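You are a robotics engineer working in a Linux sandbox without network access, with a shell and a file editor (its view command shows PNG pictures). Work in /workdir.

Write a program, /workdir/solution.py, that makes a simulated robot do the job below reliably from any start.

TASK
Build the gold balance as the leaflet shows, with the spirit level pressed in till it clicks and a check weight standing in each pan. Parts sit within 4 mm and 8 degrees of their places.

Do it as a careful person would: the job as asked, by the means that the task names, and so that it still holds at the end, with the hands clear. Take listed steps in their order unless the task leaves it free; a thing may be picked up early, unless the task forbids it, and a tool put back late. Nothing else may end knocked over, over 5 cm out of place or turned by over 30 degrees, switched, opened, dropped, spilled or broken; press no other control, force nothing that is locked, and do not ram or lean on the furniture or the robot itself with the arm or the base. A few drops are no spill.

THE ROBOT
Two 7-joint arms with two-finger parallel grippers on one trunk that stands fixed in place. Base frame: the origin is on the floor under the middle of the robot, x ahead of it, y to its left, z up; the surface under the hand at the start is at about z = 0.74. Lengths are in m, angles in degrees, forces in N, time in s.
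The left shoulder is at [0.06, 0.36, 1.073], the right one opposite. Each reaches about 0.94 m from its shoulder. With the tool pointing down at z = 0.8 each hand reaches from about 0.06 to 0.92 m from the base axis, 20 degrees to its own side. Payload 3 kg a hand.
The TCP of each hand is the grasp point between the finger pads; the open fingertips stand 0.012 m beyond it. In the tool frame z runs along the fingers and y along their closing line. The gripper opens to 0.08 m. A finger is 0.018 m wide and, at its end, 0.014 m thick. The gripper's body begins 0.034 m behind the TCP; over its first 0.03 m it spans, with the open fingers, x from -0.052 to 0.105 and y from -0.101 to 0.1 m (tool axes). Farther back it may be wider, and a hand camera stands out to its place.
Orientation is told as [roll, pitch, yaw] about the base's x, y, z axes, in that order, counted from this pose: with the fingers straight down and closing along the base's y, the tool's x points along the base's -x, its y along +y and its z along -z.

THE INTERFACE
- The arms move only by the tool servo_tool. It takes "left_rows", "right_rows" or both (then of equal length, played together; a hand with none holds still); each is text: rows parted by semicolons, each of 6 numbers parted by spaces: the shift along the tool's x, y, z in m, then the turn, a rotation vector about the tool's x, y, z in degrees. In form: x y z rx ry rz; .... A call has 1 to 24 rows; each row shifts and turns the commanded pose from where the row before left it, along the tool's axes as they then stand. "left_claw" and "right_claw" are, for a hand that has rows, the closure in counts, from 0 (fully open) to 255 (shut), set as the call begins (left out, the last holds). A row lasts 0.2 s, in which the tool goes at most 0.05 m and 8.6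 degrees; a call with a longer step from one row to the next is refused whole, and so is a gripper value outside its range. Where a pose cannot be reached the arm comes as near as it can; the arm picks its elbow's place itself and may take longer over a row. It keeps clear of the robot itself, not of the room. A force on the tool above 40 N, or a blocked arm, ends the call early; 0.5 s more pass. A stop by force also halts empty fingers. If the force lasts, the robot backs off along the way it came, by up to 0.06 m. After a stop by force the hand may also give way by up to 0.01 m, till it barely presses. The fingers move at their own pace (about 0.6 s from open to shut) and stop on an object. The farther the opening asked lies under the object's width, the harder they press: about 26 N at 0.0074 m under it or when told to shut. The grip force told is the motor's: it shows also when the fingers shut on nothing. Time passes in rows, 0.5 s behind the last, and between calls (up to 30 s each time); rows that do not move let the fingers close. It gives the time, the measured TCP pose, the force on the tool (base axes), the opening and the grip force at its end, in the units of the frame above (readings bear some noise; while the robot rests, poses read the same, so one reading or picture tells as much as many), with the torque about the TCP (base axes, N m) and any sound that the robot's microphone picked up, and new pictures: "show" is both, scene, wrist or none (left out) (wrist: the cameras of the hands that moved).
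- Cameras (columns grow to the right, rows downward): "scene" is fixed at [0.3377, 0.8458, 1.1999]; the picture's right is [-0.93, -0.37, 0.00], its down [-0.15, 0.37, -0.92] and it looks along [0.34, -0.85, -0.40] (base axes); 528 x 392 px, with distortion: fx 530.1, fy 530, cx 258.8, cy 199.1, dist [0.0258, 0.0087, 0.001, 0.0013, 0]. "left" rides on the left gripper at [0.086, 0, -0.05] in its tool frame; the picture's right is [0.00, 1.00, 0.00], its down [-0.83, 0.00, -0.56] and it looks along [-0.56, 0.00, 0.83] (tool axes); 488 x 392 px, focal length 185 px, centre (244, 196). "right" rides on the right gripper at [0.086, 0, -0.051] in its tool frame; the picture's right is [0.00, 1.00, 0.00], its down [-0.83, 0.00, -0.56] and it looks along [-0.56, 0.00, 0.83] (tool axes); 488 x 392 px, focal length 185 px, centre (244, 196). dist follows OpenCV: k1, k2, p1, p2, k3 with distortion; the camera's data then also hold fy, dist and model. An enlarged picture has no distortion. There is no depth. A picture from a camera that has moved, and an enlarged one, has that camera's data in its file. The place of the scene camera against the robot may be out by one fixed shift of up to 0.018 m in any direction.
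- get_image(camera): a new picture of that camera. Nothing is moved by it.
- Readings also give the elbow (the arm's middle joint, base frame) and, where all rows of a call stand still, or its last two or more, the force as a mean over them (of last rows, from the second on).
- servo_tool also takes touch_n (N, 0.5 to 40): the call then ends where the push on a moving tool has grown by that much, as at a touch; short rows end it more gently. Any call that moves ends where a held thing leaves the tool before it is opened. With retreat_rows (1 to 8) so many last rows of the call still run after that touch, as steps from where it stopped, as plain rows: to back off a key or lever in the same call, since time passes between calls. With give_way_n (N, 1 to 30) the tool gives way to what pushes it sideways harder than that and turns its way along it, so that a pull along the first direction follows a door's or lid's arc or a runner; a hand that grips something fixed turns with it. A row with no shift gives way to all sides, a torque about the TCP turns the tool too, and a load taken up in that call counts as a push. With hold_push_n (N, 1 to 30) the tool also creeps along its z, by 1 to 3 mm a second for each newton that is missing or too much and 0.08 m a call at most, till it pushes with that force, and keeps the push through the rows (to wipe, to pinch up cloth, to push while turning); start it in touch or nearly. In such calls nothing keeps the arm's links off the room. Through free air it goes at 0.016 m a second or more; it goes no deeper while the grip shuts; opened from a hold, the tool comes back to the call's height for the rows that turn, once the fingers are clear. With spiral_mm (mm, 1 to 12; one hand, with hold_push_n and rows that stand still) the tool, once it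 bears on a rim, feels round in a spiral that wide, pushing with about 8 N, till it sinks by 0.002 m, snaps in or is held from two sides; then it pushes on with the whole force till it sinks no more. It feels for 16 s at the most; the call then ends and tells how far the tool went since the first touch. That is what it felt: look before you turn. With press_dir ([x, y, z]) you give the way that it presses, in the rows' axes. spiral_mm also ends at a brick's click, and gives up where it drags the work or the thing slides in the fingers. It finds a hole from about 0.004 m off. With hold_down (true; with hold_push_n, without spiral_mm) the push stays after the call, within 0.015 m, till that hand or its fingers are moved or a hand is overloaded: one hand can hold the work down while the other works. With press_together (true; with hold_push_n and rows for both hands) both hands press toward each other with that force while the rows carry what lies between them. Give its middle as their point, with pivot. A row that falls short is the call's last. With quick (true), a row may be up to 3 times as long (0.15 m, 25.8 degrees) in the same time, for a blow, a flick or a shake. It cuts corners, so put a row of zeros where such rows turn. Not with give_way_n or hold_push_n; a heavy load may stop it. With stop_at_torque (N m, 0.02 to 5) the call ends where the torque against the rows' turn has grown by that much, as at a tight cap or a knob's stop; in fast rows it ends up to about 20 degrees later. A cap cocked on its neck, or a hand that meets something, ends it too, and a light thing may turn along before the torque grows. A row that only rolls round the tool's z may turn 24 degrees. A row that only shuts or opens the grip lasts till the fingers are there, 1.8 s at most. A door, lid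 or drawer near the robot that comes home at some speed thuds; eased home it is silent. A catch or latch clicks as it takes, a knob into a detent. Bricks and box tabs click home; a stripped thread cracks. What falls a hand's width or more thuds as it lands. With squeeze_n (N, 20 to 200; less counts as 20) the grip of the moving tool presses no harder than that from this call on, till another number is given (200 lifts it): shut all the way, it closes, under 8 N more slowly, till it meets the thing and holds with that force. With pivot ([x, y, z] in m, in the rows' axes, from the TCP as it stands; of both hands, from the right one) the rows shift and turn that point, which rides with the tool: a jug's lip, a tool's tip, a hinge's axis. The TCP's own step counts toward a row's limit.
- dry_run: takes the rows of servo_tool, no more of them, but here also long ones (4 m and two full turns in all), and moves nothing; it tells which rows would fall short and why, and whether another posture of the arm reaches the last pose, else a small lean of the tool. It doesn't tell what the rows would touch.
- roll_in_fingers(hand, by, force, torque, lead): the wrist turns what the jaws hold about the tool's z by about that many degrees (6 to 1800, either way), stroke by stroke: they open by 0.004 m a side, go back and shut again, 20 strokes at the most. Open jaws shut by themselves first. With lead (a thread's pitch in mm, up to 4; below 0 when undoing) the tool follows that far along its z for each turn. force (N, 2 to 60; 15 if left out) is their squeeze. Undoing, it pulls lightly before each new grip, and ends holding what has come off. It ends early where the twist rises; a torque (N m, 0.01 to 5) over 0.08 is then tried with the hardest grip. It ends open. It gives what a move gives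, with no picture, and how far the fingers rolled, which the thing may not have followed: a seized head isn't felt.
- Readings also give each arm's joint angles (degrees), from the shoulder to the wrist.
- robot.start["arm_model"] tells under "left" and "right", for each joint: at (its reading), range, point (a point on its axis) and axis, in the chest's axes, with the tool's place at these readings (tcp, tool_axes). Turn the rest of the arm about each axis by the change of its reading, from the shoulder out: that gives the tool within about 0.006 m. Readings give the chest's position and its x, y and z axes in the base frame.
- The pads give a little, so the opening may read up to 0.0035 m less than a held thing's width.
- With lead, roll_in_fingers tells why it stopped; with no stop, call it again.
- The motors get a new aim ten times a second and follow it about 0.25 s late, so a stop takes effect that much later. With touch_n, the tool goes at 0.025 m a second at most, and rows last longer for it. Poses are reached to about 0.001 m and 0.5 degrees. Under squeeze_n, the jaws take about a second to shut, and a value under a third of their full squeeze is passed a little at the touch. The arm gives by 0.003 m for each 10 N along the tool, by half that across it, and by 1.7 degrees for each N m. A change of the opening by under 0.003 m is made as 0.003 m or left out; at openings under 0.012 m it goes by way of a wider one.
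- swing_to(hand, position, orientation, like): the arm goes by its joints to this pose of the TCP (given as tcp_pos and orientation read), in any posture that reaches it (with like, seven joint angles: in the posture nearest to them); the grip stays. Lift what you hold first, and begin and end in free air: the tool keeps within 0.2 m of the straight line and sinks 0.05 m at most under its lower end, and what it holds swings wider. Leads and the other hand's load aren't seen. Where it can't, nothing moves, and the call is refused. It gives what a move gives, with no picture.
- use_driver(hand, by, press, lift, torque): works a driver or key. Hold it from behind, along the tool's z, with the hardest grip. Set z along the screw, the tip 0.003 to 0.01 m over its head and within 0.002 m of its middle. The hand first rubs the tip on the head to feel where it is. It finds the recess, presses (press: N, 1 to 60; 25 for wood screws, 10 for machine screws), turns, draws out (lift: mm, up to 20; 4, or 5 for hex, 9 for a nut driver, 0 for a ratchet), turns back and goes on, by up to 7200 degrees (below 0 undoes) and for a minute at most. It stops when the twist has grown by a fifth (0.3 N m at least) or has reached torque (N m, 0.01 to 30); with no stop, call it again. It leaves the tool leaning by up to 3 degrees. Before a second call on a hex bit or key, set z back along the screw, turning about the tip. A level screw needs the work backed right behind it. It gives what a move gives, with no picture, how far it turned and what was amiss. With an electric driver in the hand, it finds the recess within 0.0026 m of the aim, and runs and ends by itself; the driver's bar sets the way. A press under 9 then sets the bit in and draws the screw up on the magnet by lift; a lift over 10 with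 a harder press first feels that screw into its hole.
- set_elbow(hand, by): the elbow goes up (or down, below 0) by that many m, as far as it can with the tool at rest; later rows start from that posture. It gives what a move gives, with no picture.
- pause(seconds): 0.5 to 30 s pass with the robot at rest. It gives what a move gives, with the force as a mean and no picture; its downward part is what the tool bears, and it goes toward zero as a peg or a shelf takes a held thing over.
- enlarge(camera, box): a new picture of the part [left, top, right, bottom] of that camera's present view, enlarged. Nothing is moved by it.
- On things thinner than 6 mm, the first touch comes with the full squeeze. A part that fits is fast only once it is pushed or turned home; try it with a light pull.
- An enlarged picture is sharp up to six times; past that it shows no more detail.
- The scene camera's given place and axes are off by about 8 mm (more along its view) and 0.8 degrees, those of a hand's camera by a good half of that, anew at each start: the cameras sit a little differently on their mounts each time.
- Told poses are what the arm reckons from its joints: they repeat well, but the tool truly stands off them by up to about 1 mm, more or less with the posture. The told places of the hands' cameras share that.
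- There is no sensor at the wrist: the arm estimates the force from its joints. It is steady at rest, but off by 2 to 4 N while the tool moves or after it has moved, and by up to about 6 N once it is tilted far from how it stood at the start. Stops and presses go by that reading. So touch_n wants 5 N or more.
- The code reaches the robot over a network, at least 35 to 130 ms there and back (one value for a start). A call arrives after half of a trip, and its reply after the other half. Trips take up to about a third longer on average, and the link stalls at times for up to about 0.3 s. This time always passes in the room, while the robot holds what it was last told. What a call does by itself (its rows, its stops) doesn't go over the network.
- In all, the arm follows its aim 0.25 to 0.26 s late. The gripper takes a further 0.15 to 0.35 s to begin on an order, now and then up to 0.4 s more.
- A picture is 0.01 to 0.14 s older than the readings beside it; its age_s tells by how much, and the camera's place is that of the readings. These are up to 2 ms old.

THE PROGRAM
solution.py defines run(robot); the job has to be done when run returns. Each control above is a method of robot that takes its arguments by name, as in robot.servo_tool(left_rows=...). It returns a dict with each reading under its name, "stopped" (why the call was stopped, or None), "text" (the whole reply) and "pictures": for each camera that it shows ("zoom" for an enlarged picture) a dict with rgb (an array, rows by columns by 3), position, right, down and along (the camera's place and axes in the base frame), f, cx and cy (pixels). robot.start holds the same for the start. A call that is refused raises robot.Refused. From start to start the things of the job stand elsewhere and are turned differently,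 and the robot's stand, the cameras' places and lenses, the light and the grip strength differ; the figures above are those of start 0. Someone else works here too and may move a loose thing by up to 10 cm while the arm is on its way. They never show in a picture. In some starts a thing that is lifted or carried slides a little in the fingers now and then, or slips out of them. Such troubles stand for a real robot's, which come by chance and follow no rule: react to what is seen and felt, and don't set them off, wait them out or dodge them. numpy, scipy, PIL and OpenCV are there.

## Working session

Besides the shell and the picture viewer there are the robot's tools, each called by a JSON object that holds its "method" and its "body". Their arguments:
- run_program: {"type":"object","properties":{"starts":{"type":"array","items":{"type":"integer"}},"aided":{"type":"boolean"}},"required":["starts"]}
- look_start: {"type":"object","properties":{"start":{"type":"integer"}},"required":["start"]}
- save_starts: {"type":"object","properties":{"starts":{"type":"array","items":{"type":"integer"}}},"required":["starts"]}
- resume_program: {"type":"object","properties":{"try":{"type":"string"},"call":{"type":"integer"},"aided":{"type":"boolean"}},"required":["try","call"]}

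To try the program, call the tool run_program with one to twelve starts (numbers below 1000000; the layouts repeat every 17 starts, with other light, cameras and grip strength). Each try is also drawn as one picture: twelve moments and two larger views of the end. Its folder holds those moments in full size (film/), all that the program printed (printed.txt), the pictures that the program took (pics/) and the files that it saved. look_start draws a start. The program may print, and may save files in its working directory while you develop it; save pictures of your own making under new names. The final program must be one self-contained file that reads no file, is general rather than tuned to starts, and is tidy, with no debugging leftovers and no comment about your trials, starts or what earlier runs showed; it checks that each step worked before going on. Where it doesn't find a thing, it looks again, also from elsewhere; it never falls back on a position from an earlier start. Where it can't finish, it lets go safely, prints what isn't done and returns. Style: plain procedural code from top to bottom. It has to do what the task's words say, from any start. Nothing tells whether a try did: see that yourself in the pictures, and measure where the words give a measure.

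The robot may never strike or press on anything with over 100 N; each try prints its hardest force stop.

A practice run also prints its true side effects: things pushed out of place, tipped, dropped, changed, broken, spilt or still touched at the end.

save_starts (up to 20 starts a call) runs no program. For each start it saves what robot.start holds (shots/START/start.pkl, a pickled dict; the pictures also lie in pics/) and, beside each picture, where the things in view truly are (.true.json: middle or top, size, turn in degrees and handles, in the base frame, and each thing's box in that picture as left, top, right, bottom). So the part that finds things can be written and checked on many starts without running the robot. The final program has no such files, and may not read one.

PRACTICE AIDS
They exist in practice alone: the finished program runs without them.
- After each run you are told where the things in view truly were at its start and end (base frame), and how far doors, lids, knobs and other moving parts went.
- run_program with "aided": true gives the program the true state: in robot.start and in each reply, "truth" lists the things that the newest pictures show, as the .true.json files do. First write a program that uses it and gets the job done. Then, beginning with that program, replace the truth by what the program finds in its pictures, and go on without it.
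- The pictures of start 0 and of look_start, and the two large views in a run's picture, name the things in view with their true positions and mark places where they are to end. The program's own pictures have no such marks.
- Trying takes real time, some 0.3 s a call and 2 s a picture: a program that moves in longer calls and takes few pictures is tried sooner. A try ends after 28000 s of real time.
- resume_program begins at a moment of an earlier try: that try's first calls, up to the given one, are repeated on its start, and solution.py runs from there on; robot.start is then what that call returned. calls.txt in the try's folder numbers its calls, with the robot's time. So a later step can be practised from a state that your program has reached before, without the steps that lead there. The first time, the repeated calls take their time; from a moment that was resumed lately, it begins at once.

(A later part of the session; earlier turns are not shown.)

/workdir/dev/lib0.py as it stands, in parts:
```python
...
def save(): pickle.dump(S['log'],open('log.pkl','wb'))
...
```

View /tmp/a.png

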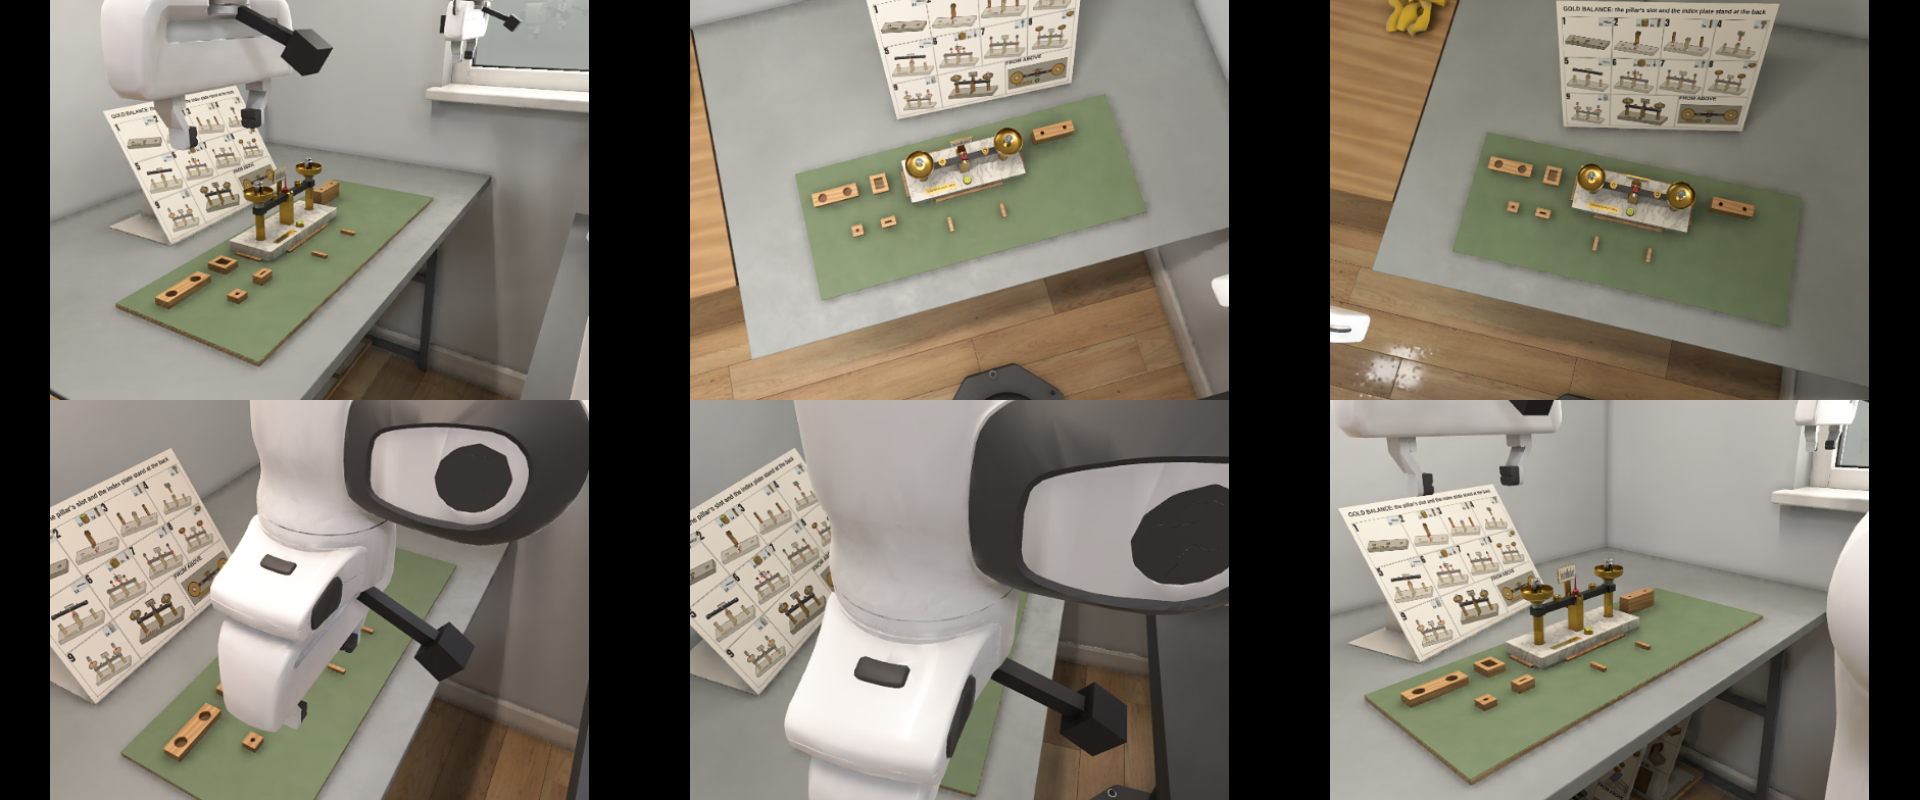

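View /workdir/runs/025_start122/film.png

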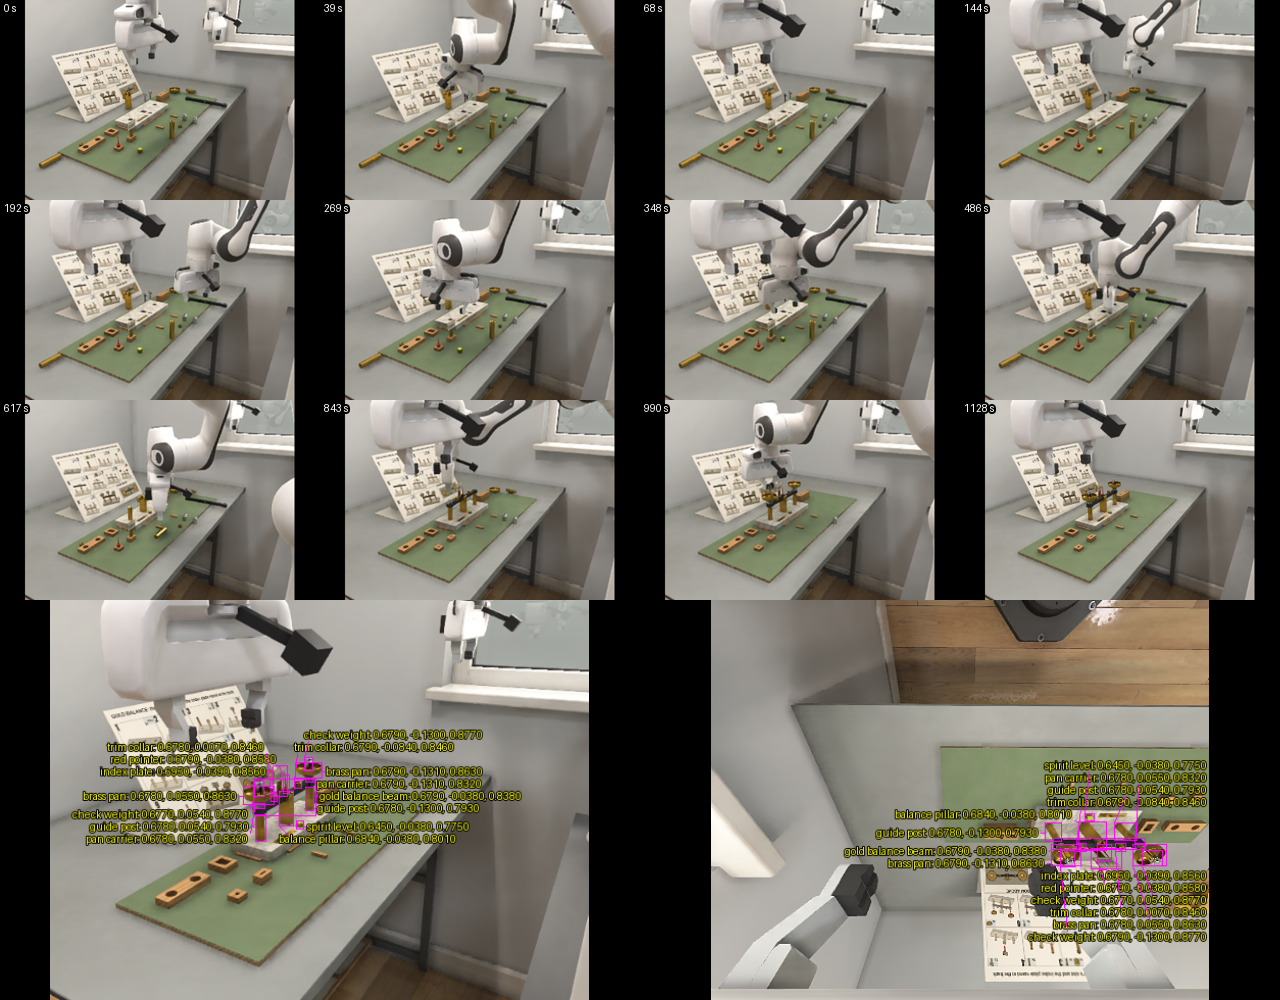

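```bash
cd /workdir && cat dev/picsheet.py; python - <<'E'
import glob,json
from PIL import Image
W=Image.new('RGB',(400*4,320*3))
for r,s in enumerate((130,124,127)):
    f=sorted(glob.glob(f'/workdir/runs/025_start{s}/pics/*_zoom.png'),key=lambda p:int(p.split('/')[-1].split('_')[0]))
    for c,p in enumerate([f[-9],f[-7],f[-3],f[-1]]): W.paste(Image.open(p).convert('RGB').resize((400,320)),(400*c,320*r))
W.save('/tmp/a.png')
f=sorted(glob.glob('/workdir/runs/025_start122/pics/*_zoom.json'),key=lambda p:int(p.split('/')[-1].split('_')[0]))
print(len(f),open(f[90]).read()[:700])
E
awk '{printf "%s:%s:%s ", $1,$2,substr($4,1,3)} END{print ""}' runs/025_start122/calls.txt | cut -c2300-5600
```

```text
import cv2,numpy as np,glob,sys
run,lo,hi=sys.argv[1],int(sys.argv[2]),int(sys.argv[3]); cols=int(sys.argv[4]) if len(sys.argv)>4 else 7
fs=[f for f in sorted(glob.glob(f'/workdir/runs/{run}/pics/*zoom.png')) if lo<=int(f.split('/')[-1][:3])<=hi]
w=1500//cols; ims=[]
for f in fs:
    im=cv2.resize(cv2.imread(f),(w,w*4//5),interpolation=cv2.INTER_AREA); cv2.putText(im,f.split('/')[-1][:3],(4,18),0,0.6,(255,0,255),2); ims.append(im)
while len(ims)%cols: ims.append(ims[0]*0)
cv2.imwrite('/tmp/a.png',np.vstack([np.hstack(ims[i:i+cols]) for i in range(0,len(ims),cols)]))
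225 {"position": [0.3678, -0.1774, 1.0499], "right": [-0.0006, 1.0, -0.0002], "down": [0.8277, 0.0006, 0.5612], "along": [0.5612, 0.0001, -0.8277], "f": 370.5, "cx": 244.0, "cy": 354.0, "age_s": 0.042}
r 179:348.2:enl 180:351.5:ser 181:351.5:enl 182:352.5:set 183:356.1:ser 184:356.1:enl 185:359.0:set 186:360.4:ser 187:362.9:swi 188:365.9:ser 189:365.9:enl 190:366.0:enl 191:367.8:ser 192:367.8:enl 193:367.9:enl 194:369.7:ser 195:369.7:enl 196:369.8:enl 197:371.6:ser 198:371.6:enl 199:371.7:enl 200:373.7:ser 201:373.7:enl 202:373.8:enl 203:375.6:ser 204:375.6:enl 205:375.7:enl 206:377.5:ser 207:377.5:enl 208:377.6:enl 209:379.4:ser 210:379.4:enl 211:379.5:enl 212:381.5:ser 213:381.5:enl 214:381.6:enl 215:383.4:ser 216:383.4:enl 217:383.5:enl 218:385.3:ser 219:385.3:enl 220:385.4:enl 221:387.2:ser 222:387.2:enl 223:387.3:enl 224:394.1:ser 225:396.4:swi 226:399.6:ser 227:399.6:enl 228:403.2:ser 229:403.2:enl 230:406.8:ser 231:406.8:enl 232:411.0:ser 233:412.9:swi 234:413.0:dry 235:419.0:ser 236:421.1:ser 237:421.2:enl 238:423.1:ser 239:427.1:swi 240:431.2:ser 241:431.3:enl 242:434.8:ser 243:434.9:enl 244:438.4:ser 245:438.5:enl 246:442.4:ser 247:444.7:swi 248:444.7:dry 249:450.4:ser 250:452.3:ser 251:452.4:enl 252:454.5:ser 253:455.9:ser 254:461.4:ser 255:463.4:ser 256:463.4:enl 257:465.0:ser 258:466.3:ser 259:467.4:ser 260:468.4:ser 261:472.1:ser 262:472.1:enl 263:475.7:ser 264:475.7:enl 265:479.3:ser 266:479.3:enl 267:484.5:ser 268:486.1:ser 269:486.9:ser 270:487.7:ser 271:491.5:ser 272:491.5:enl 273:495.1:ser 274:495.3:enl 275:498.9:ser 276:498.9:enl 277:500.0:dry 278:504.3:ser 279:504.4:enl 280:507.4:ser 281:509.3:ser 282:514.2:ser 283:514.3:enl 284:515.8:ser 285:517.6:ser 286:518.8:ser 287:519.7:ser 288:522.0:ser 289:522.0:enl 290:525.5:ser 291:525.6:enl 292:528.9:ser 293:529.0:enl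 294:534.2:ser 295:536.9:swi 296:536.9:dry 297:541.7:ser 298:541.7:enl 299:545.2:ser 300:546.8:ser 301:550.1:ser 302:550.1:enl 303:551.6:ser 304:553.4:ser 305:554.6:ser 306:555.3:ser 307:558.4:ser 308:558.5:enl 309:562.0:ser 310:562.1:enl 311:565.7:ser 312:565.7:enl 313:584.1:dry 314:584.3:dry 315:588.7:ser 316:588.7:enl 317:591.2:ser 318:592.5:ser 319:598.1:ser 320:600.3:ser 321:600.4:enl 322:601.9:ser 323:603.1:ser 324:604.5:ser 325:605.2:ser 326:607.5:ser 327:607.6:enl 328:610.9:ser 329:611.0:enl 330:614.5:ser 331:614.6:enl 332:616.7:dry 333:622.2:ser 334:623.6:ser 335:623.6:enl 336:626.1:ser 337:627.5:ser 338:633.0:ser 339:634.8:ser 340:634.8:enl 341:636.3:ser 342:638.2:ser 343:639.4:ser 344:640.1:ser 345:643.4:ser 346:643.5:enl 347:646.8:ser 348:646.9:enl 349:650.4:ser 350:650.5:enl 351:652.5:set 352:653.9:ser 353:657.0:swi 354:657.1:dry 355:662.6:ser 356:662.7:enl 357:665.5:ser 358:666.7:ser 359:670.0:ser 360:670.1:enl 361:671.6:ser 362:673.3:ser 363:674.9:ser 364:675.7:ser 365:677.7:ser 366:677.8:enl 367:681.3:ser 368:681.4:enl 369:684.9:ser 370:685.0:enl 371:686.6:dry 372:690.9:ser 373:691.0:enl 374:693.5:ser 375:694.9:ser 376:700.2:ser 377:700.3:enl 378:701.8:ser 379:703.9:ser 380:705.6:ser 381:706.4:ser 382:708.9:ser 383:708.9:enl 384:712.5:ser 385:712.5:enl 386:716.0:ser 387:716.1:enl 388:721.0:ser 389:723.6:swi 390:723.6:dry 391:728.8:ser 392:728.8:enl 393:731.0:ser 394:732.5:ser 395:735.6:ser 396:735.7:enl 397:737.2:ser 398:738.8:ser 399:740.2:ser 400:741.2:ser 401:744.2:ser 402:744.3:enl 403:747.8:ser 404:747.9:enl 405:751.4:ser 406:751.5:enl 407:753.0:dry 408:757.5:ser 409:757.6:enl 410:759.7:ser 411:761.1:ser 412:765.4:ser 413:765.5:enl 414:767.0
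```

View /tmp/a.png

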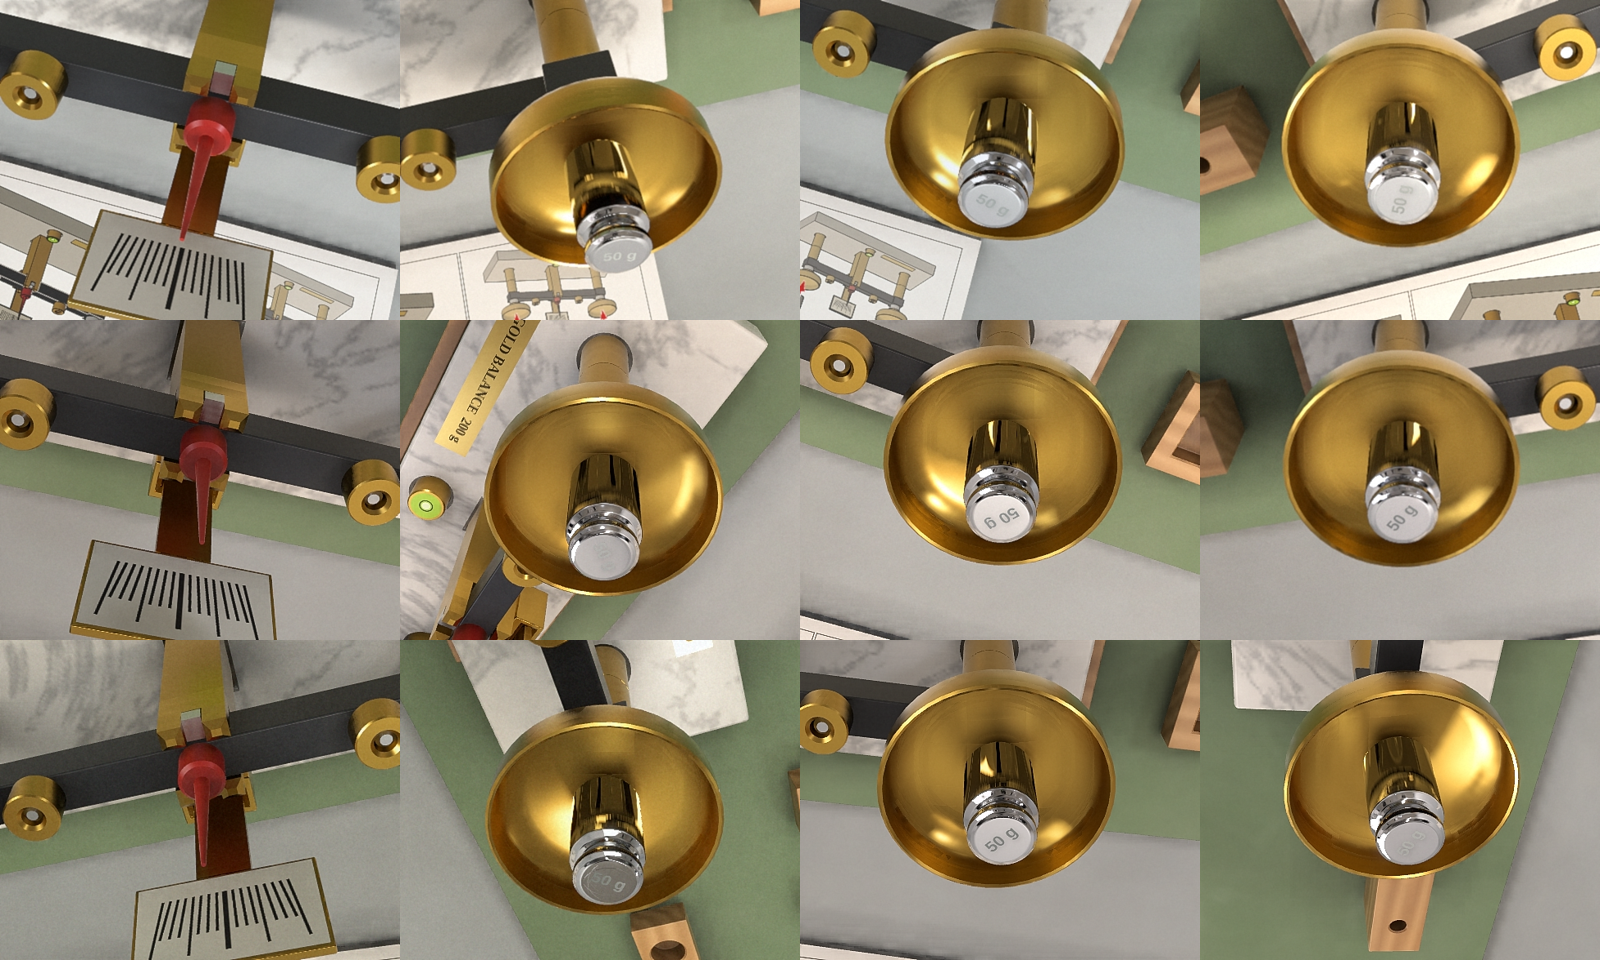

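```bash
cd /workdir && printf 'def run(robot):\n    print(robot.start["stopped"]); print(robot.start["text"][:1500])\n' > solution.py
```

```text
(no output)
```

{"method": "resume_program", "body": {"try": "025_start122", "call": 268}}

```text
start 122: the program ran to its end; ended at 486 s after 0 calls; force stops 1, the hardest at 40 N; side effects: gb level is still touched; picture: runs/026_start122/film.png
truly, at the start (base frame, m): balance pillar middle [0.796, -0.082, 0.783], turned -9.0 degrees; gold balance beam middle [0.505, -0.319, 0.76], turned 1.0 degrees; index plate middle [0.602, 0.152, 0.787], turned -90.0 degrees; red pointer middle [0.603, 0.222, 0.777], turned -90.0 degrees; guide post middle [0.745, 0.376, 0.749], turned 177.0 degrees; trim collar middle [0.725, 0.268, 0.754], turned 43.0 degrees; pan carrier middle [0.774, -0.244, 0.765], turned 47.0 degrees; brass pan middle [0.627, -0.423, 0.755], turned 1.0 degrees; check weight middle [0.51, -0.089, 0.764], turned -131.0 degrees; guide post middle [0.486, 0.067, 0.783], turned 118.0 degrees; trim collar middle [0.499, -0.026, 0.754], turned 93.0 degrees; pan carrier middle [0.776, -0.2, 0.765], turned 9.0 degrees; brass pan middle [0.703, -0.38, 0.761], turned 12.0 degrees; check weight middle [0.469, -0.102, 0.755], turned -86.0 degrees; spirit level middle [0.532, 0.202, 0.756], turned 135.0 degrees; balance job board middle [0.623, -0.038, 0.763], turned -90.0 degrees
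truly, at the end (base frame, m): balance pillar middle [0.796, -0.082, 0.783], turned -9.0 degrees; gold balance beam middle [0.505, -0.319, 0.76], turned 1.0 degrees; index plate middle [0.602, 0.152, 0.787], turned -90.0 degrees; red pointer middle [0.603, 0.222, 0.777], turned -90.0 degrees; guide post middle [0.745, 0.376, 0.749], turned 177.0 degrees; trim collar middle [0.725, 0.268, 0.754], turned 43.0 degrees; pan carrier middle [0.774, -0.244, 0.765], turned 47.0 degrees; brass pan middle [0.627, -0.423, 0.755], turned 1.0 degrees; check weight middle [0.51, -0.089, 0.764], turned -131.0 degrees; guide post middle [0.486, 0.067, 0.783], turned 118.0 degrees; trim collar middle [0.499, -0.026, 0.754], turned 93.0 degrees; pan carrier middle [0.776, -0.2, 0.765], turned 9.0 degrees; brass pan middle [0.703, -0.38, 0.761], turned 12.0 degrees; check weight middle [0.469, -0.102, 0.755], turned -86.0 degrees; spirit level middle [0.645, -0.038, 0.775], turned -3.0 degrees; balance base middle [0.678, -0.038, 0.761], turned -90.0 degrees
stopped in row 1 (right hand): the force on the tool changed by as much as was asked; the commanded pose now lies on the row's line, as far along as the tool got
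t: 486.1
left_tcp_pos: [0.43, 0.4293, 1.0999]
left_orientation: [0.0, 0.0, -0.1]
left_ft_force: [1.0, -0.1, -1.2]
left_moment: [0.13, 0.07, 0.19]
left_grip_width: 0.08
left_gripper_force: 0.1
left_joint angles: [-3.6, -32.0, -6.2, 145.4, -3.5, 66.5, -7.6]
left_elbow: [-0.038, 0.3629, 1.384]
right_tcp_pos: [0.6445, -0.0369, 0.7945]
right_orientation: [0.2, 0.0, 28.8]
right_ft_force: [-1.6, -0.5, 1.4]
right_moment: [-0.11, -0.12, 0.04]
right_grip_width: 0.0
right_gripper_force: 17.3
right_joint angles: [36.3, 43.1, -8.1, 98.3, 9.1, 39.2, -5.6]
right_elbow: [0.289, -0.206, 1.2482]
right joints allow a turn about the tool's z of: [150.0, -240.0]
chest position: [-0.0, -0.0001, 1.0729]
chest axes: [[1.0, 0.0, 0.0], [0.0, 1.0, 0.0], [0.0, 0.0, 1.0]]
heard: snap
stops so far: 1, the hardest at 40 N
stopped in row 1 (right hand): the force on the tool changed by as much as was asked; the commanded pose now lies on the row's line, as far along as the tool got
```

```bash
cd /workdir && cp /tmp/sol_024.py solution.py && cmp solution.py runs/025_start122/solution.py && echo restored
```

```text
restored
```

```bash
cd /workdir && printf 'def run(robot):\n    print(robot.start["stopped"]); print([l for l in robot.start["text"].splitlines() if "stop" in l or "tcp_pos" in l])\n' > solution.py
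```

```text
(no output)
```

{"method": "resume_program", "body": {"try": "025_start122", "call": 267}}

```text
start 122: the program ran to its end; ended at 485 s after 0 calls; force stops 1, the hardest at 40 N; side effects: none; picture: runs/027_start122/film.png
truly, at the start (base frame, m): balance pillar middle [0.796, -0.082, 0.783], turned -9.0 degrees; gold balance beam middle [0.505, -0.319, 0.76], turned 1.0 degrees; index plate middle [0.602, 0.152, 0.787], turned -90.0 degrees; red pointer middle [0.603, 0.222, 0.777], turned -90.0 degrees; guide post middle [0.745, 0.376, 0.749], turned 177.0 degrees; trim collar middle [0.725, 0.268, 0.754], turned 43.0 degrees; pan carrier middle [0.774, -0.244, 0.765], turned 47.0 degrees; brass pan middle [0.627, -0.423, 0.755], turned 1.0 degrees; check weight middle [0.51, -0.089, 0.764], turned -131.0 degrees; guide post middle [0.486, 0.067, 0.783], turned 118.0 degrees; trim collar middle [0.499, -0.026, 0.754], turned 93.0 degrees; pan carrier middle [0.776, -0.2, 0.765], turned 9.0 degrees; brass pan middle [0.703, -0.38, 0.761], turned 12.0 degrees; check weight middle [0.469, -0.102, 0.755], turned -86.0 degrees; spirit level middle [0.532, 0.202, 0.756], turned 135.0 degrees; balance job board middle [0.623, -0.038, 0.763], turned -90.0 degrees
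truly, at the end (base frame, m): balance pillar middle [0.796, -0.082, 0.783], turned -9.0 degrees; gold balance beam middle [0.505, -0.319, 0.76], turned 1.0 degrees; index plate middle [0.602, 0.152, 0.787], turned -90.0 degrees; red pointer middle [0.603, 0.222, 0.777], turned -90.0 degrees; guide post middle [0.745, 0.376, 0.749], turned 177.0 degrees; trim collar middle [0.725, 0.268, 0.754], turned 43.0 degrees; pan carrier middle [0.774, -0.244, 0.765], turned 47.0 degrees; brass pan middle [0.627, -0.423, 0.755], turned 1.0 degrees; check weight middle [0.51, -0.089, 0.764], turned -131.0 degrees; guide post middle [0.486, 0.067, 0.783], turned 118.0 degrees; trim collar middle [0.499, -0.026, 0.754], turned 93.0 degrees; pan carrier middle [0.776, -0.2, 0.765], turned 9.0 degrees; brass pan middle [0.703, -0.38, 0.761], turned 12.0 degrees; check weight middle [0.469, -0.102, 0.755], turned -86.0 degrees; spirit level middle [0.645, -0.038, 0.776], turned -3.0 degrees; balance base middle [0.678, -0.038, 0.761], turned -90.0 degrees
None
['left_tcp_pos: [0.43, 0.4293, 1.0999]', 'right_tcp_pos: [0.6441, -0.0372, 0.8058]', 'stops so far: 1, the hardest at 40 N']
```

```bash
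cd /workdir && cp /tmp/sol_024.py solution.py && cmp solution.py runs/025_start122/solution.py && cmp solution.py runs/024_start131/solution.py && echo restored; wc -l solution.py; grep -cE "dev_|truth|pickle" solution.py; cat runs/02[45]_start*/printed.txt | sort | uniq -c; grep -l slipped runs/02[45]_start*/printed.txt | wc -l
```

```text
restored
2239 solution.py
0
     12 The balance is built.
      3 The carrier slipped out of the fingers.
      1 The level slipped out of the fingers.
      3 The pan slipped out of the fingers.
      1 The weight slipped out of the fingers.
7
```

```bash
cd /workdir; cmp solution.py /tmp/sol_024.py && echo final-in-place; awk 'NR<=188{printf "%s:%s:%s ", $1,$2,substr($4,1,3)} END{print ""}' runs/025_start122/calls.txt; python - <<'E'
import glob,json
f=sorted(glob.glob('/workdir/runs/025_start122/pics/*_zoom.json'))
calls=[int(l.split()[0]) for l in open('/workdir/runs/025_start122/calls.txt') if 'enlarge' in l]
for c,p in zip(calls,f):
    if 150<=c<=186 or 224<=c<=267:
        j=json.load(open(p)); print(c,p.split('/')[-1][:3],j['position'],[round(x,2) for x in j['along']])
E
```

```text
final-in-place
1:1.3:ser 2:3.0:swi 3:3.8:ser 4:4.9:swi 5:7.9:ser 6:7.9:enl 7:8.0:enl 8:9.8:ser 9:9.8:enl 10:9.9:enl 11:11.7:ser 12:11.7:enl 13:11.8:enl 14:13.6:ser 15:13.6:enl 16:13.7:enl 17:15.7:ser 18:15.7:enl 19:15.8:enl 20:17.6:ser 21:17.6:enl 22:17.7:enl 23:19.5:ser 24:19.5:enl 25:19.6:enl 26:21.4:ser 27:21.4:enl 28:21.5:enl 29:23.5:ser 30:23.5:enl 31:23.6:enl 32:25.4:ser 33:25.4:enl 34:25.5:enl 35:27.3:ser 36:27.4:enl 37:27.4:enl 38:29.2:ser 39:29.3:enl 40:29.3:enl 41:31.0:ser 42:33.6:swi 43:38.5:ser 44:38.6:enl 45:41.3:ser 46:41.3:enl 47:46.0:ser 48:46.0:enl 49:48.8:ser 50:48.9:enl 51:51.7:ser 52:51.8:enl 53:56.6:ser 54:56.6:enl 55:61.0:ser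 56:61.1:enl 57:65.5:ser 58:68.3:swi 59:72.5:ser 60:72.5:enl 61:75.1:ser 62:75.2:enl 63:79.8:ser 64:79.8:enl 65:82.6:ser 66:82.6:enl 67:85.4:ser 68:85.4:enl 69:86.8:set 70:91.6:ser 71:91.6:enl 72:96.1:ser 73:96.1:enl 74:129.5:ser 75:129.5:enl 76:133.1:ser 77:133.2:enl 78:136.7:ser 79:136.8:enl 80:140.7:ser 81:140.7:enl 82:144.3:ser 83:144.3:enl 84:147.8:ser 85:147.9:enl 86:152.3:ser 87:152.4:enl 88:155.9:ser 89:156.0:enl 90:159.6:ser 91:159.7:enl 92:166.6:ser 93:166.7:enl 94:170.2:ser 95:170.3:enl 96:173.8:ser 97:173.9:enl 98:178.6:ser 99:178.6:enl 100:182.2:ser 101:182.2:enl 102:185.8:ser 103:185.8:enl 104:191.7:ser 105:191.8:enl 106:195.3:ser 107:195.4:enl 108:198.9:ser 109:198.9:enl 110:202.4:set 111:204.5:ser 112:204.6:enl 113:206.0:set 114:209.5:ser 115:209.6:enl 116:213.1:ser 117:213.1:enl 118:219.1:ser 119:219.1:enl 120:222.7:ser 121:222.8:enl 122:226.3:ser 123:226.3:enl 124:232.9:ser 125:233.0:enl 126:236.3:ser 127:236.4:enl 128:239.7:ser 129:239.8:enl 130:242.7:ser 131:244.9:swi 132:249.2:ser 133:249.3:enl 134:252.8:ser 135:252.9:enl 136:256.4:ser 137:256.5:enl 138:262.3:ser 139:262.3:enl 140:265.8:ser 141:265.9:enl 142:269.4:ser 143:269.5:enl 144:272.9:ser 145:273.0:enl 146:276.5:ser 147:276.6:enl 148:280.1:ser 149:280.2:enl 150:283.4:ser 151:283.5:enl 152:287.0:ser 153:287.1:enl 154:290.6:ser 155:290.6:enl 156:294.6:ser 157:294.6:enl 158:298.1:ser 159:298.2:enl 160:301.7:ser 161:301.8:enl 162:305.6:ser 163:305.7:enl 164:309.2:ser 165:309.3:enl 166:312.8:ser 167:312.9:enl 168:328.6:ser 169:331.1:swi 170:331.1:dry 171:336.9:ser 172:336.9:enl 173:339.1:ser 174:340.4:ser 175:342.6:ser 176:344.3:ser 177:345.0:ser 178:348.1:ser 179:348.2:enl 180:351.5:ser 181:351.5:enl 182:352.5:set 183:356.1:ser 184:356.1:enl 185:359.0:set 186:360.4:ser 187:362.9:swi 188:365.9:ser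 
151 177 [0.5426, 0.1598, 0.913] [0.39, 0.4, -0.83]
153 180 [0.519, 0.2431, 0.9125] [0.54, -0.14, -0.83]
155 182 [0.579, 0.3036, 0.913] [0.15, -0.54, -0.83]
157 184 [0.6922, 0.3476, 0.9096] [0.21, -0.52, -0.83]
159 186 [0.6386, 0.2793, 0.9096] [0.56, -0.08, -0.82]
161 188 [0.6719, 0.1991, 0.9099] [0.34, 0.44, -0.83]
163 191 [0.7037, 0.3001, 0.9095] [0.27, 0.49, -0.83]
165 193 [0.6585, 0.3735, 0.91] [0.56, 0.02, -0.83]
167 195 [0.6995, 0.4488, 0.9099] [0.3, -0.48, -0.83]
172 201 [0.4507, 0.2363, 0.8438] [0.51, -0.22, -0.83]
179 209 [0.5029, 0.1163, 0.9092] [0.53, -0.19, -0.83]
181 211 [0.518, 0.0319, 0.9085] [0.43, 0.36, -0.83]
184 214 [0.5992, 0.0028, 0.9087] [-0.1, 0.55, -0.83]
227 259 [0.4925, 0.0848, 0.9102] [0.45, 0.33, -0.83]
229 261 [0.4828, 0.1696, 0.9105] [0.51, -0.22, -0.83]
231 263 [0.5531, 0.2215, 0.9103] [0.06, -0.56, -0.83]
237 270 [0.6406, 0.1518, 0.8531] [-0.49, -0.07, -0.87]
241 274 [0.5523, 0.2215, 0.9092] [0.06, -0.56, -0.83]
243 277 [0.4829, 0.1709, 0.9098] [0.51, -0.23, -0.83]
245 279 [0.4916, 0.0853, 0.9095] [0.46, 0.33, -0.83]
251 285 [0.6412, 0.1386, 0.8524] [-0.49, -0.0, -0.87]
256 291 [0.5705, -0.0671, 0.8609] [0.45, 0.19, -0.87]
262 297 [0.5697, 0.0069, 0.9113] [0.48, -0.29, -0.83]
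264 299 [0.5678, -0.0787, 0.9101] [0.5, 0.27, -0.82]
266 301 [0.642, -0.1228, 0.911] [0.01, 0.56, -0.83]
```

```bash
cd /workdir && printf 'def run(robot):\n    print(robot.start["stopped"]); print([l for l in robot.start["text"].splitlines() if "stop" in l or "tcp_pos" in l or "elbow" in l or "joint angles" in l or "force" in l])\n' > /tmp/probe.py && cp /tmp/probe.py solution.py
```

```text
(no output)
```

{"method": "resume_program", "body": {"try": "025_start122", "call": 185}}

```text
start 122: the program ran to its end; ended at 359 s after 0 calls; force stops 0; side effects: none; picture: runs/028_start122/film.png
truly, at the start (base frame, m): balance pillar middle [0.796, -0.082, 0.783], turned -9.0 degrees; gold balance beam middle [0.505, -0.319, 0.76], turned 1.0 degrees; index plate middle [0.602, 0.152, 0.787], turned -90.0 degrees; red pointer middle [0.603, 0.222, 0.777], turned -90.0 degrees; guide post middle [0.745, 0.376, 0.749], turned 177.0 degrees; trim collar middle [0.725, 0.268, 0.754], turned 43.0 degrees; pan carrier middle [0.774, -0.244, 0.765], turned 47.0 degrees; brass pan middle [0.627, -0.423, 0.755], turned 1.0 degrees; check weight middle [0.51, -0.089, 0.764], turned -131.0 degrees; guide post middle [0.486, 0.067, 0.783], turned 118.0 degrees; trim collar middle [0.499, -0.026, 0.754], turned 93.0 degrees; pan carrier middle [0.776, -0.2, 0.765], turned 9.0 degrees; brass pan middle [0.703, -0.38, 0.761], turned 12.0 degrees; check weight middle [0.469, -0.102, 0.755], turned -86.0 degrees; spirit level middle [0.532, 0.202, 0.756], turned 135.0 degrees; balance job board middle [0.623, -0.038, 0.763], turned -90.0 degrees
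truly, at the end (base frame, m): balance pillar middle [0.796, -0.082, 0.783], turned -9.0 degrees; gold balance beam middle [0.505, -0.319, 0.76], turned 1.0 degrees; index plate middle [0.602, 0.152, 0.787], turned -90.0 degrees; red pointer middle [0.603, 0.222, 0.777], turned -90.0 degrees; guide post middle [0.745, 0.376, 0.749], turned 177.0 degrees; trim collar middle [0.725, 0.268, 0.754], turned 43.0 degrees; pan carrier middle [0.774, -0.244, 0.765], turned 47.0 degrees; brass pan middle [0.627, -0.423, 0.755], turned 1.0 degrees; check weight middle [0.51, -0.089, 0.764], turned -131.0 degrees; guide post middle [0.486, 0.067, 0.783], turned 118.0 degrees; trim collar middle [0.499, -0.026, 0.754], turned 93.0 degrees; pan carrier middle [0.776, -0.2, 0.765], turned 9.0 degrees; brass pan middle [0.703, -0.38, 0.761], turned 12.0 degrees; check weight middle [0.469, -0.102, 0.755], turned -86.0 degrees; spirit level middle [0.564, 0.137, 0.756], turned 156.0 degrees; balance job board middle [0.623, -0.038, 0.763], turned -90.0 degrees
None
['left_tcp_pos: [0.4299, 0.4292, 1.0997]', 'left_ft_force: [0.9, -1.5, -1.0]', 'left_gripper_force: 0.0', 'left_joint angles: [-3.8, -31.9, -5.9, 145.3, -3.6, 66.6, -7.6]', 'left_elbow: [-0.0379, 0.3619, 1.3851]', 'right_tcp_pos: [0.5844, 0.0874, 0.8593]', 'right_ft_force: [-1.2, 0.2, -0.3]', 'right_gripper_force: 0.2', 'right_joint angles: [27.1, 40.3, 15.7, 93.4, -13.3, 48.1, -52.1]', 'right_elbow: [0.2861, -0.22, 1.2621]']
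```

```bash
cd /workdir && cp /tmp/sol_024.py solution.py && cmp solution.py runs/025_start122/solution.py && echo restored
```

```text
restored
```

```bash
cd /workdir && cp /tmp/probe.py solution.py
```

```text
(no output)
```

{"method": "resume_program", "body": {"try": "025_start122", "call": 238}}

```text
start 122: the program ran to its end; ended at 423 s after 0 calls; force stops 0; side effects: none; picture: runs/029_start122/film.png
truly, at the start (base frame, m): balance pillar middle [0.796, -0.082, 0.783], turned -9.0 degrees; gold balance beam middle [0.505, -0.319, 0.76], turned 1.0 degrees; index plate middle [0.602, 0.152, 0.787], turned -90.0 degrees; red pointer middle [0.603, 0.222, 0.777], turned -90.0 degrees; guide post middle [0.745, 0.376, 0.749], turned 177.0 degrees; trim collar middle [0.725, 0.268, 0.754], turned 43.0 degrees; pan carrier middle [0.774, -0.244, 0.765], turned 47.0 degrees; brass pan middle [0.627, -0.423, 0.755], turned 1.0 degrees; check weight middle [0.51, -0.089, 0.764], turned -131.0 degrees; guide post middle [0.486, 0.067, 0.783], turned 118.0 degrees; trim collar middle [0.499, -0.026, 0.754], turned 93.0 degrees; pan carrier middle [0.776, -0.2, 0.765], turned 9.0 degrees; brass pan middle [0.703, -0.38, 0.761], turned 12.0 degrees; check weight middle [0.469, -0.102, 0.755], turned -86.0 degrees; spirit level middle [0.532, 0.202, 0.756], turned 135.0 degrees; balance job board middle [0.623, -0.038, 0.763], turned -90.0 degrees
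truly, at the end (base frame, m): balance pillar middle [0.796, -0.082, 0.783], turned -9.0 degrees; gold balance beam middle [0.505, -0.319, 0.76], turned 1.0 degrees; index plate middle [0.602, 0.152, 0.787], turned -90.0 degrees; red pointer middle [0.603, 0.222, 0.777], turned -90.0 degrees; guide post middle [0.745, 0.376, 0.749], turned 177.0 degrees; trim collar middle [0.725, 0.268, 0.754], turned 43.0 degrees; pan carrier middle [0.774, -0.244, 0.765], turned 47.0 degrees; brass pan middle [0.627, -0.423, 0.755], turned 1.0 degrees; check weight middle [0.51, -0.089, 0.764], turned -131.0 degrees; guide post middle [0.486, 0.067, 0.783], turned 118.0 degrees; trim collar middle [0.499, -0.026, 0.754], turned 93.0 degrees; pan carrier middle [0.776, -0.2, 0.765], turned 9.0 degrees; brass pan middle [0.703, -0.38, 0.761], turned 12.0 degrees; check weight middle [0.469, -0.102, 0.755], turned -86.0 degrees; spirit level middle [0.564, 0.137, 0.756], turned 156.0 degrees; balance job board middle [0.623, -0.038, 0.763], turned -90.0 degrees
None
['left_tcp_pos: [0.4299, 0.4292, 1.0996]', 'left_ft_force: [2.1, -1.8, -0.8]', 'left_gripper_force: 0.1', 'left_joint angles: [-3.8, -32.1, -6.1, 145.5, -3.5, 66.5, -7.5]', 'left_elbow: [-0.039, 0.3619, 1.384]', 'right_tcp_pos: [0.5609, 0.1388, 1.0095]', 'right_ft_force: [-1.7, -1.2, -1.5]', 'right_gripper_force: 0.2', 'right_joint angles: [28.3, 30.4, 21.3, 88.0, -15.1, 60.0, -135.4]', 'right_elbow: [0.245, -0.226, 1.3072]']
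```

```bash
cd /workdir && cp /tmp/sol_024.py solution.py && cmp solution.py runs/025_start122/solution.py && echo restored; python dev/picsheet.py 025_start122 255 302 5
```

```text
restored
```

View /tmp/a.png

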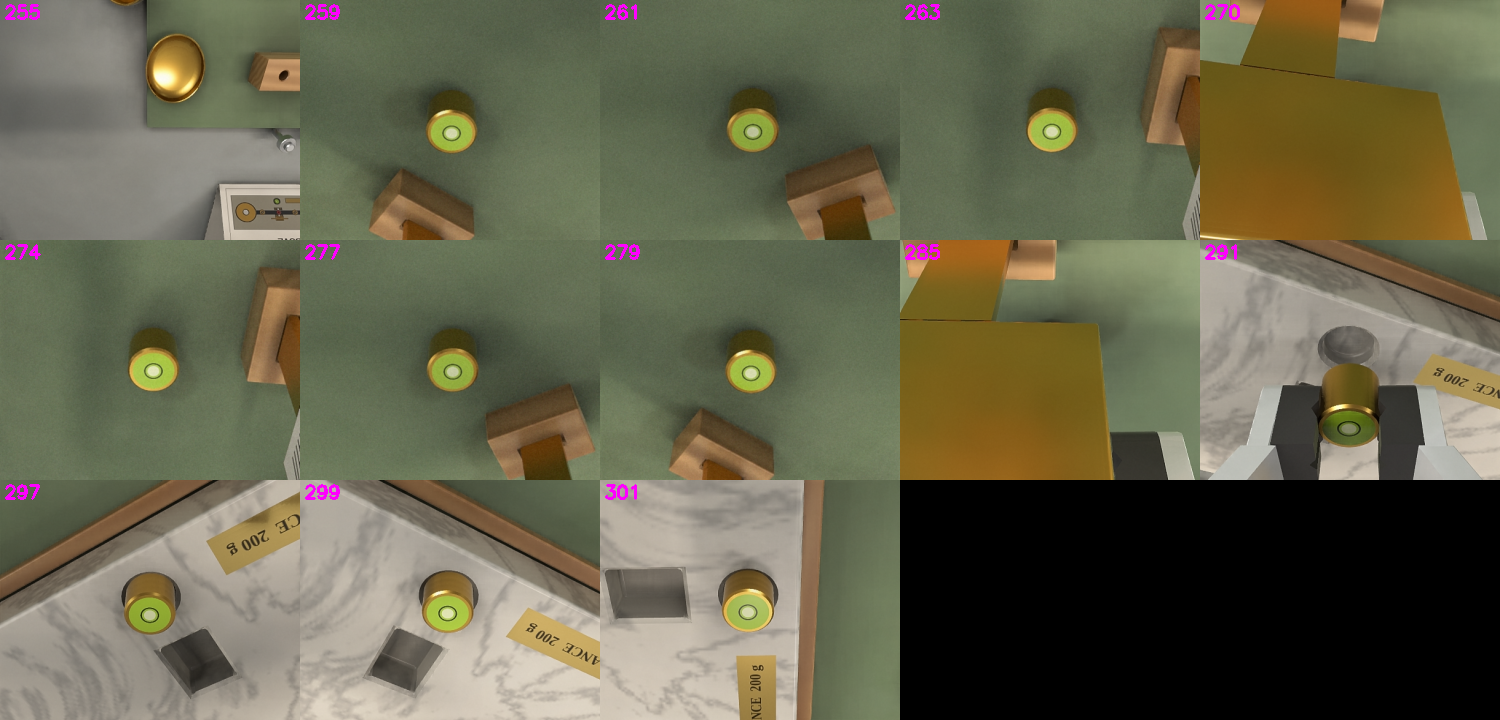

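```bash
cd /workdir && cp /tmp/probe.py solution.py
```

```text
(no output)
```

{"method": "resume_program", "body": {"try": "025_start122", "call": 252}}

```text
start 122: the program ran to its end; ended at 455 s after 0 calls; force stops 0; side effects: none; picture: runs/030_start122/film.png
truly, at the start (base frame, m): balance pillar middle [0.796, -0.082, 0.783], turned -9.0 degrees; gold balance beam middle [0.505, -0.319, 0.76], turned 1.0 degrees; index plate middle [0.602, 0.152, 0.787], turned -90.0 degrees; red pointer middle [0.603, 0.222, 0.777], turned -90.0 degrees; guide post middle [0.745, 0.376, 0.749], turned 177.0 degrees; trim collar middle [0.725, 0.268, 0.754], turned 43.0 degrees; pan carrier middle [0.774, -0.244, 0.765], turned 47.0 degrees; brass pan middle [0.627, -0.423, 0.755], turned 1.0 degrees; check weight middle [0.51, -0.089, 0.764], turned -131.0 degrees; guide post middle [0.486, 0.067, 0.783], turned 118.0 degrees; trim collar middle [0.499, -0.026, 0.754], turned 93.0 degrees; pan carrier middle [0.776, -0.2, 0.765], turned 9.0 degrees; brass pan middle [0.703, -0.38, 0.761], turned 12.0 degrees; check weight middle [0.469, -0.102, 0.755], turned -86.0 degrees; spirit level middle [0.532, 0.202, 0.756], turned 135.0 degrees; balance job board middle [0.623, -0.038, 0.763], turned -90.0 degrees
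truly, at the end (base frame, m): balance pillar middle [0.796, -0.082, 0.783], turned -9.0 degrees; gold balance beam middle [0.505, -0.319, 0.76], turned 1.0 degrees; index plate middle [0.602, 0.152, 0.787], turned -90.0 degrees; red pointer middle [0.603, 0.222, 0.777], turned -90.0 degrees; guide post middle [0.745, 0.376, 0.749], turned 177.0 degrees; trim collar middle [0.725, 0.268, 0.754], turned 43.0 degrees; check weight middle [0.51, -0.089, 0.764], turned -131.0 degrees; guide post middle [0.486, 0.067, 0.783], turned 118.0 degrees; trim collar middle [0.499, -0.026, 0.754], turned 93.0 degrees; check weight middle [0.469, -0.102, 0.755], turned -86.0 degrees; spirit level middle [0.564, 0.137, 0.756], turned 156.0 degrees; balance job board middle [0.623, -0.038, 0.763], turned -90.0 degrees; balance base middle [0.678, -0.038, 0.761], turned -90.0 degrees; leaflet middle [0.953, -0.087, 0.873], turned -90.0 degrees
None
['left_tcp_pos: [0.43, 0.4293, 1.0999]', 'left_ft_force: [1.3, -1.8, -1.8]', 'left_mean force: [1.35, -1.86, -1.85]', 'left_gripper_force: 0.0', 'left_joint angles: [-3.6, -32.0, -6.2, 145.4, -3.5, 66.5, -7.6]', 'left_elbow: [-0.0379, 0.3629, 1.3841]', 'right_tcp_pos: [0.5607, 0.1387, 0.7666]', 'right_ft_force: [-0.5, 1.6, -1.0]', 'right_mean force: [-0.54, 1.61, -1.01]', 'right_gripper_force: 0.1', 'right_joint angles: [33.0, 52.0, 14.2, 88.8, -23.0, 38.4, -121.3]', 'right_elbow: [0.2991, -0.1802, 1.205]']
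```

```bash
cd /workdir && cp /tmp/sol_024.py solution.py && cmp solution.py runs/025_start122/solution.py && echo restored
```

```text
restored
```

```bash
cd /workdir && cp /tmp/probe.py solution.py
```

```text
(no output)
```

{"method": "resume_program", "body": {"try": "025_start122", "call": 258}}

```text
start 122: the program ran to its end; ended at 466 s after 0 calls; force stops 1, the hardest at 40 N; side effects: gb base is still touched; gb level is still touched; picture: runs/031_start122/film.png
truly, at the start (base frame, m): balance pillar middle [0.796, -0.082, 0.783], turned -9.0 degrees; gold balance beam middle [0.505, -0.319, 0.76], turned 1.0 degrees; index plate middle [0.602, 0.152, 0.787], turned -90.0 degrees; red pointer middle [0.603, 0.222, 0.777], turned -90.0 degrees; guide post middle [0.745, 0.376, 0.749], turned 177.0 degrees; trim collar middle [0.725, 0.268, 0.754], turned 43.0 degrees; pan carrier middle [0.774, -0.244, 0.765], turned 47.0 degrees; brass pan middle [0.627, -0.423, 0.755], turned 1.0 degrees; check weight middle [0.51, -0.089, 0.764], turned -131.0 degrees; guide post middle [0.486, 0.067, 0.783], turned 118.0 degrees; trim collar middle [0.499, -0.026, 0.754], turned 93.0 degrees; pan carrier middle [0.776, -0.2, 0.765], turned 9.0 degrees; brass pan middle [0.703, -0.38, 0.761], turned 12.0 degrees; check weight middle [0.469, -0.102, 0.755], turned -86.0 degrees; spirit level middle [0.532, 0.202, 0.756], turned 135.0 degrees; balance job board middle [0.623, -0.038, 0.763], turned -90.0 degrees
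truly, at the end (base frame, m): balance pillar middle [0.796, -0.082, 0.783], turned -9.0 degrees; gold balance beam middle [0.505, -0.319, 0.76], turned 1.0 degrees; index plate middle [0.602, 0.152, 0.787], turned -90.0 degrees; red pointer middle [0.603, 0.222, 0.777], turned -90.0 degrees; guide post middle [0.745, 0.376, 0.749], turned 177.0 degrees; trim collar middle [0.725, 0.268, 0.754], turned 43.0 degrees; brass pan middle [0.627, -0.423, 0.755], turned 1.0 degrees; check weight middle [0.51, -0.089, 0.764], turned -131.0 degrees; guide post middle [0.486, 0.067, 0.783], turned 118.0 degrees; trim collar middle [0.499, -0.026, 0.754], turned 93.0 degrees; brass pan middle [0.703, -0.38, 0.761], turned 12.0 degrees; check weight middle [0.469, -0.102, 0.755], turned -86.0 degrees; spirit level middle [0.645, -0.038, 0.776], turned -3.0 degrees; balance base middle [0.678, -0.038, 0.761], turned -90.0 degrees; balance job board middle [0.623, -0.038, 0.763], turned -90.0 degrees; leaflet middle [0.953, -0.087, 0.873], turned -90.0 degrees
stopped in row 3 (right hand): the force on the tool passed its limit at 40 N (the readings are from after the stop); the commanded pose is now the measured one
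['left_tcp_pos: [0.43, 0.4293, 1.0999]', 'left_ft_force: [1.7, -2.2, -1.0]', 'left_gripper_force: 0.1', 'left_joint angles: [-3.6, -32.0, -6.2, 145.4, -3.5, 66.5, -7.6]', 'left_elbow: [-0.038, 0.3629, 1.384]', 'right_tcp_pos: [0.6465, -0.0365, 0.786]', 'right_ft_force: [-0.8, 0.2, -0.1]', 'right_gripper_force: 24.3', 'right_joint angles: [37.9, 46.2, -10.3, 93.4, 11.0, 45.6, 0.0]', 'right_elbow: [0.293, -0.197, 1.2332]', 'stops so far: 1, the hardest at 40 N', 'stopped in row 3 (right hand): the force on the tool passed its limit at 40 N (the readings are from after the stop); the commanded pose is now the measured one']
```

```bash
cd /workdir && cp /tmp/sol_024.py solution.py && cmp solution.py runs/025_start122/solution.py && echo restored
```

```text
restored
```

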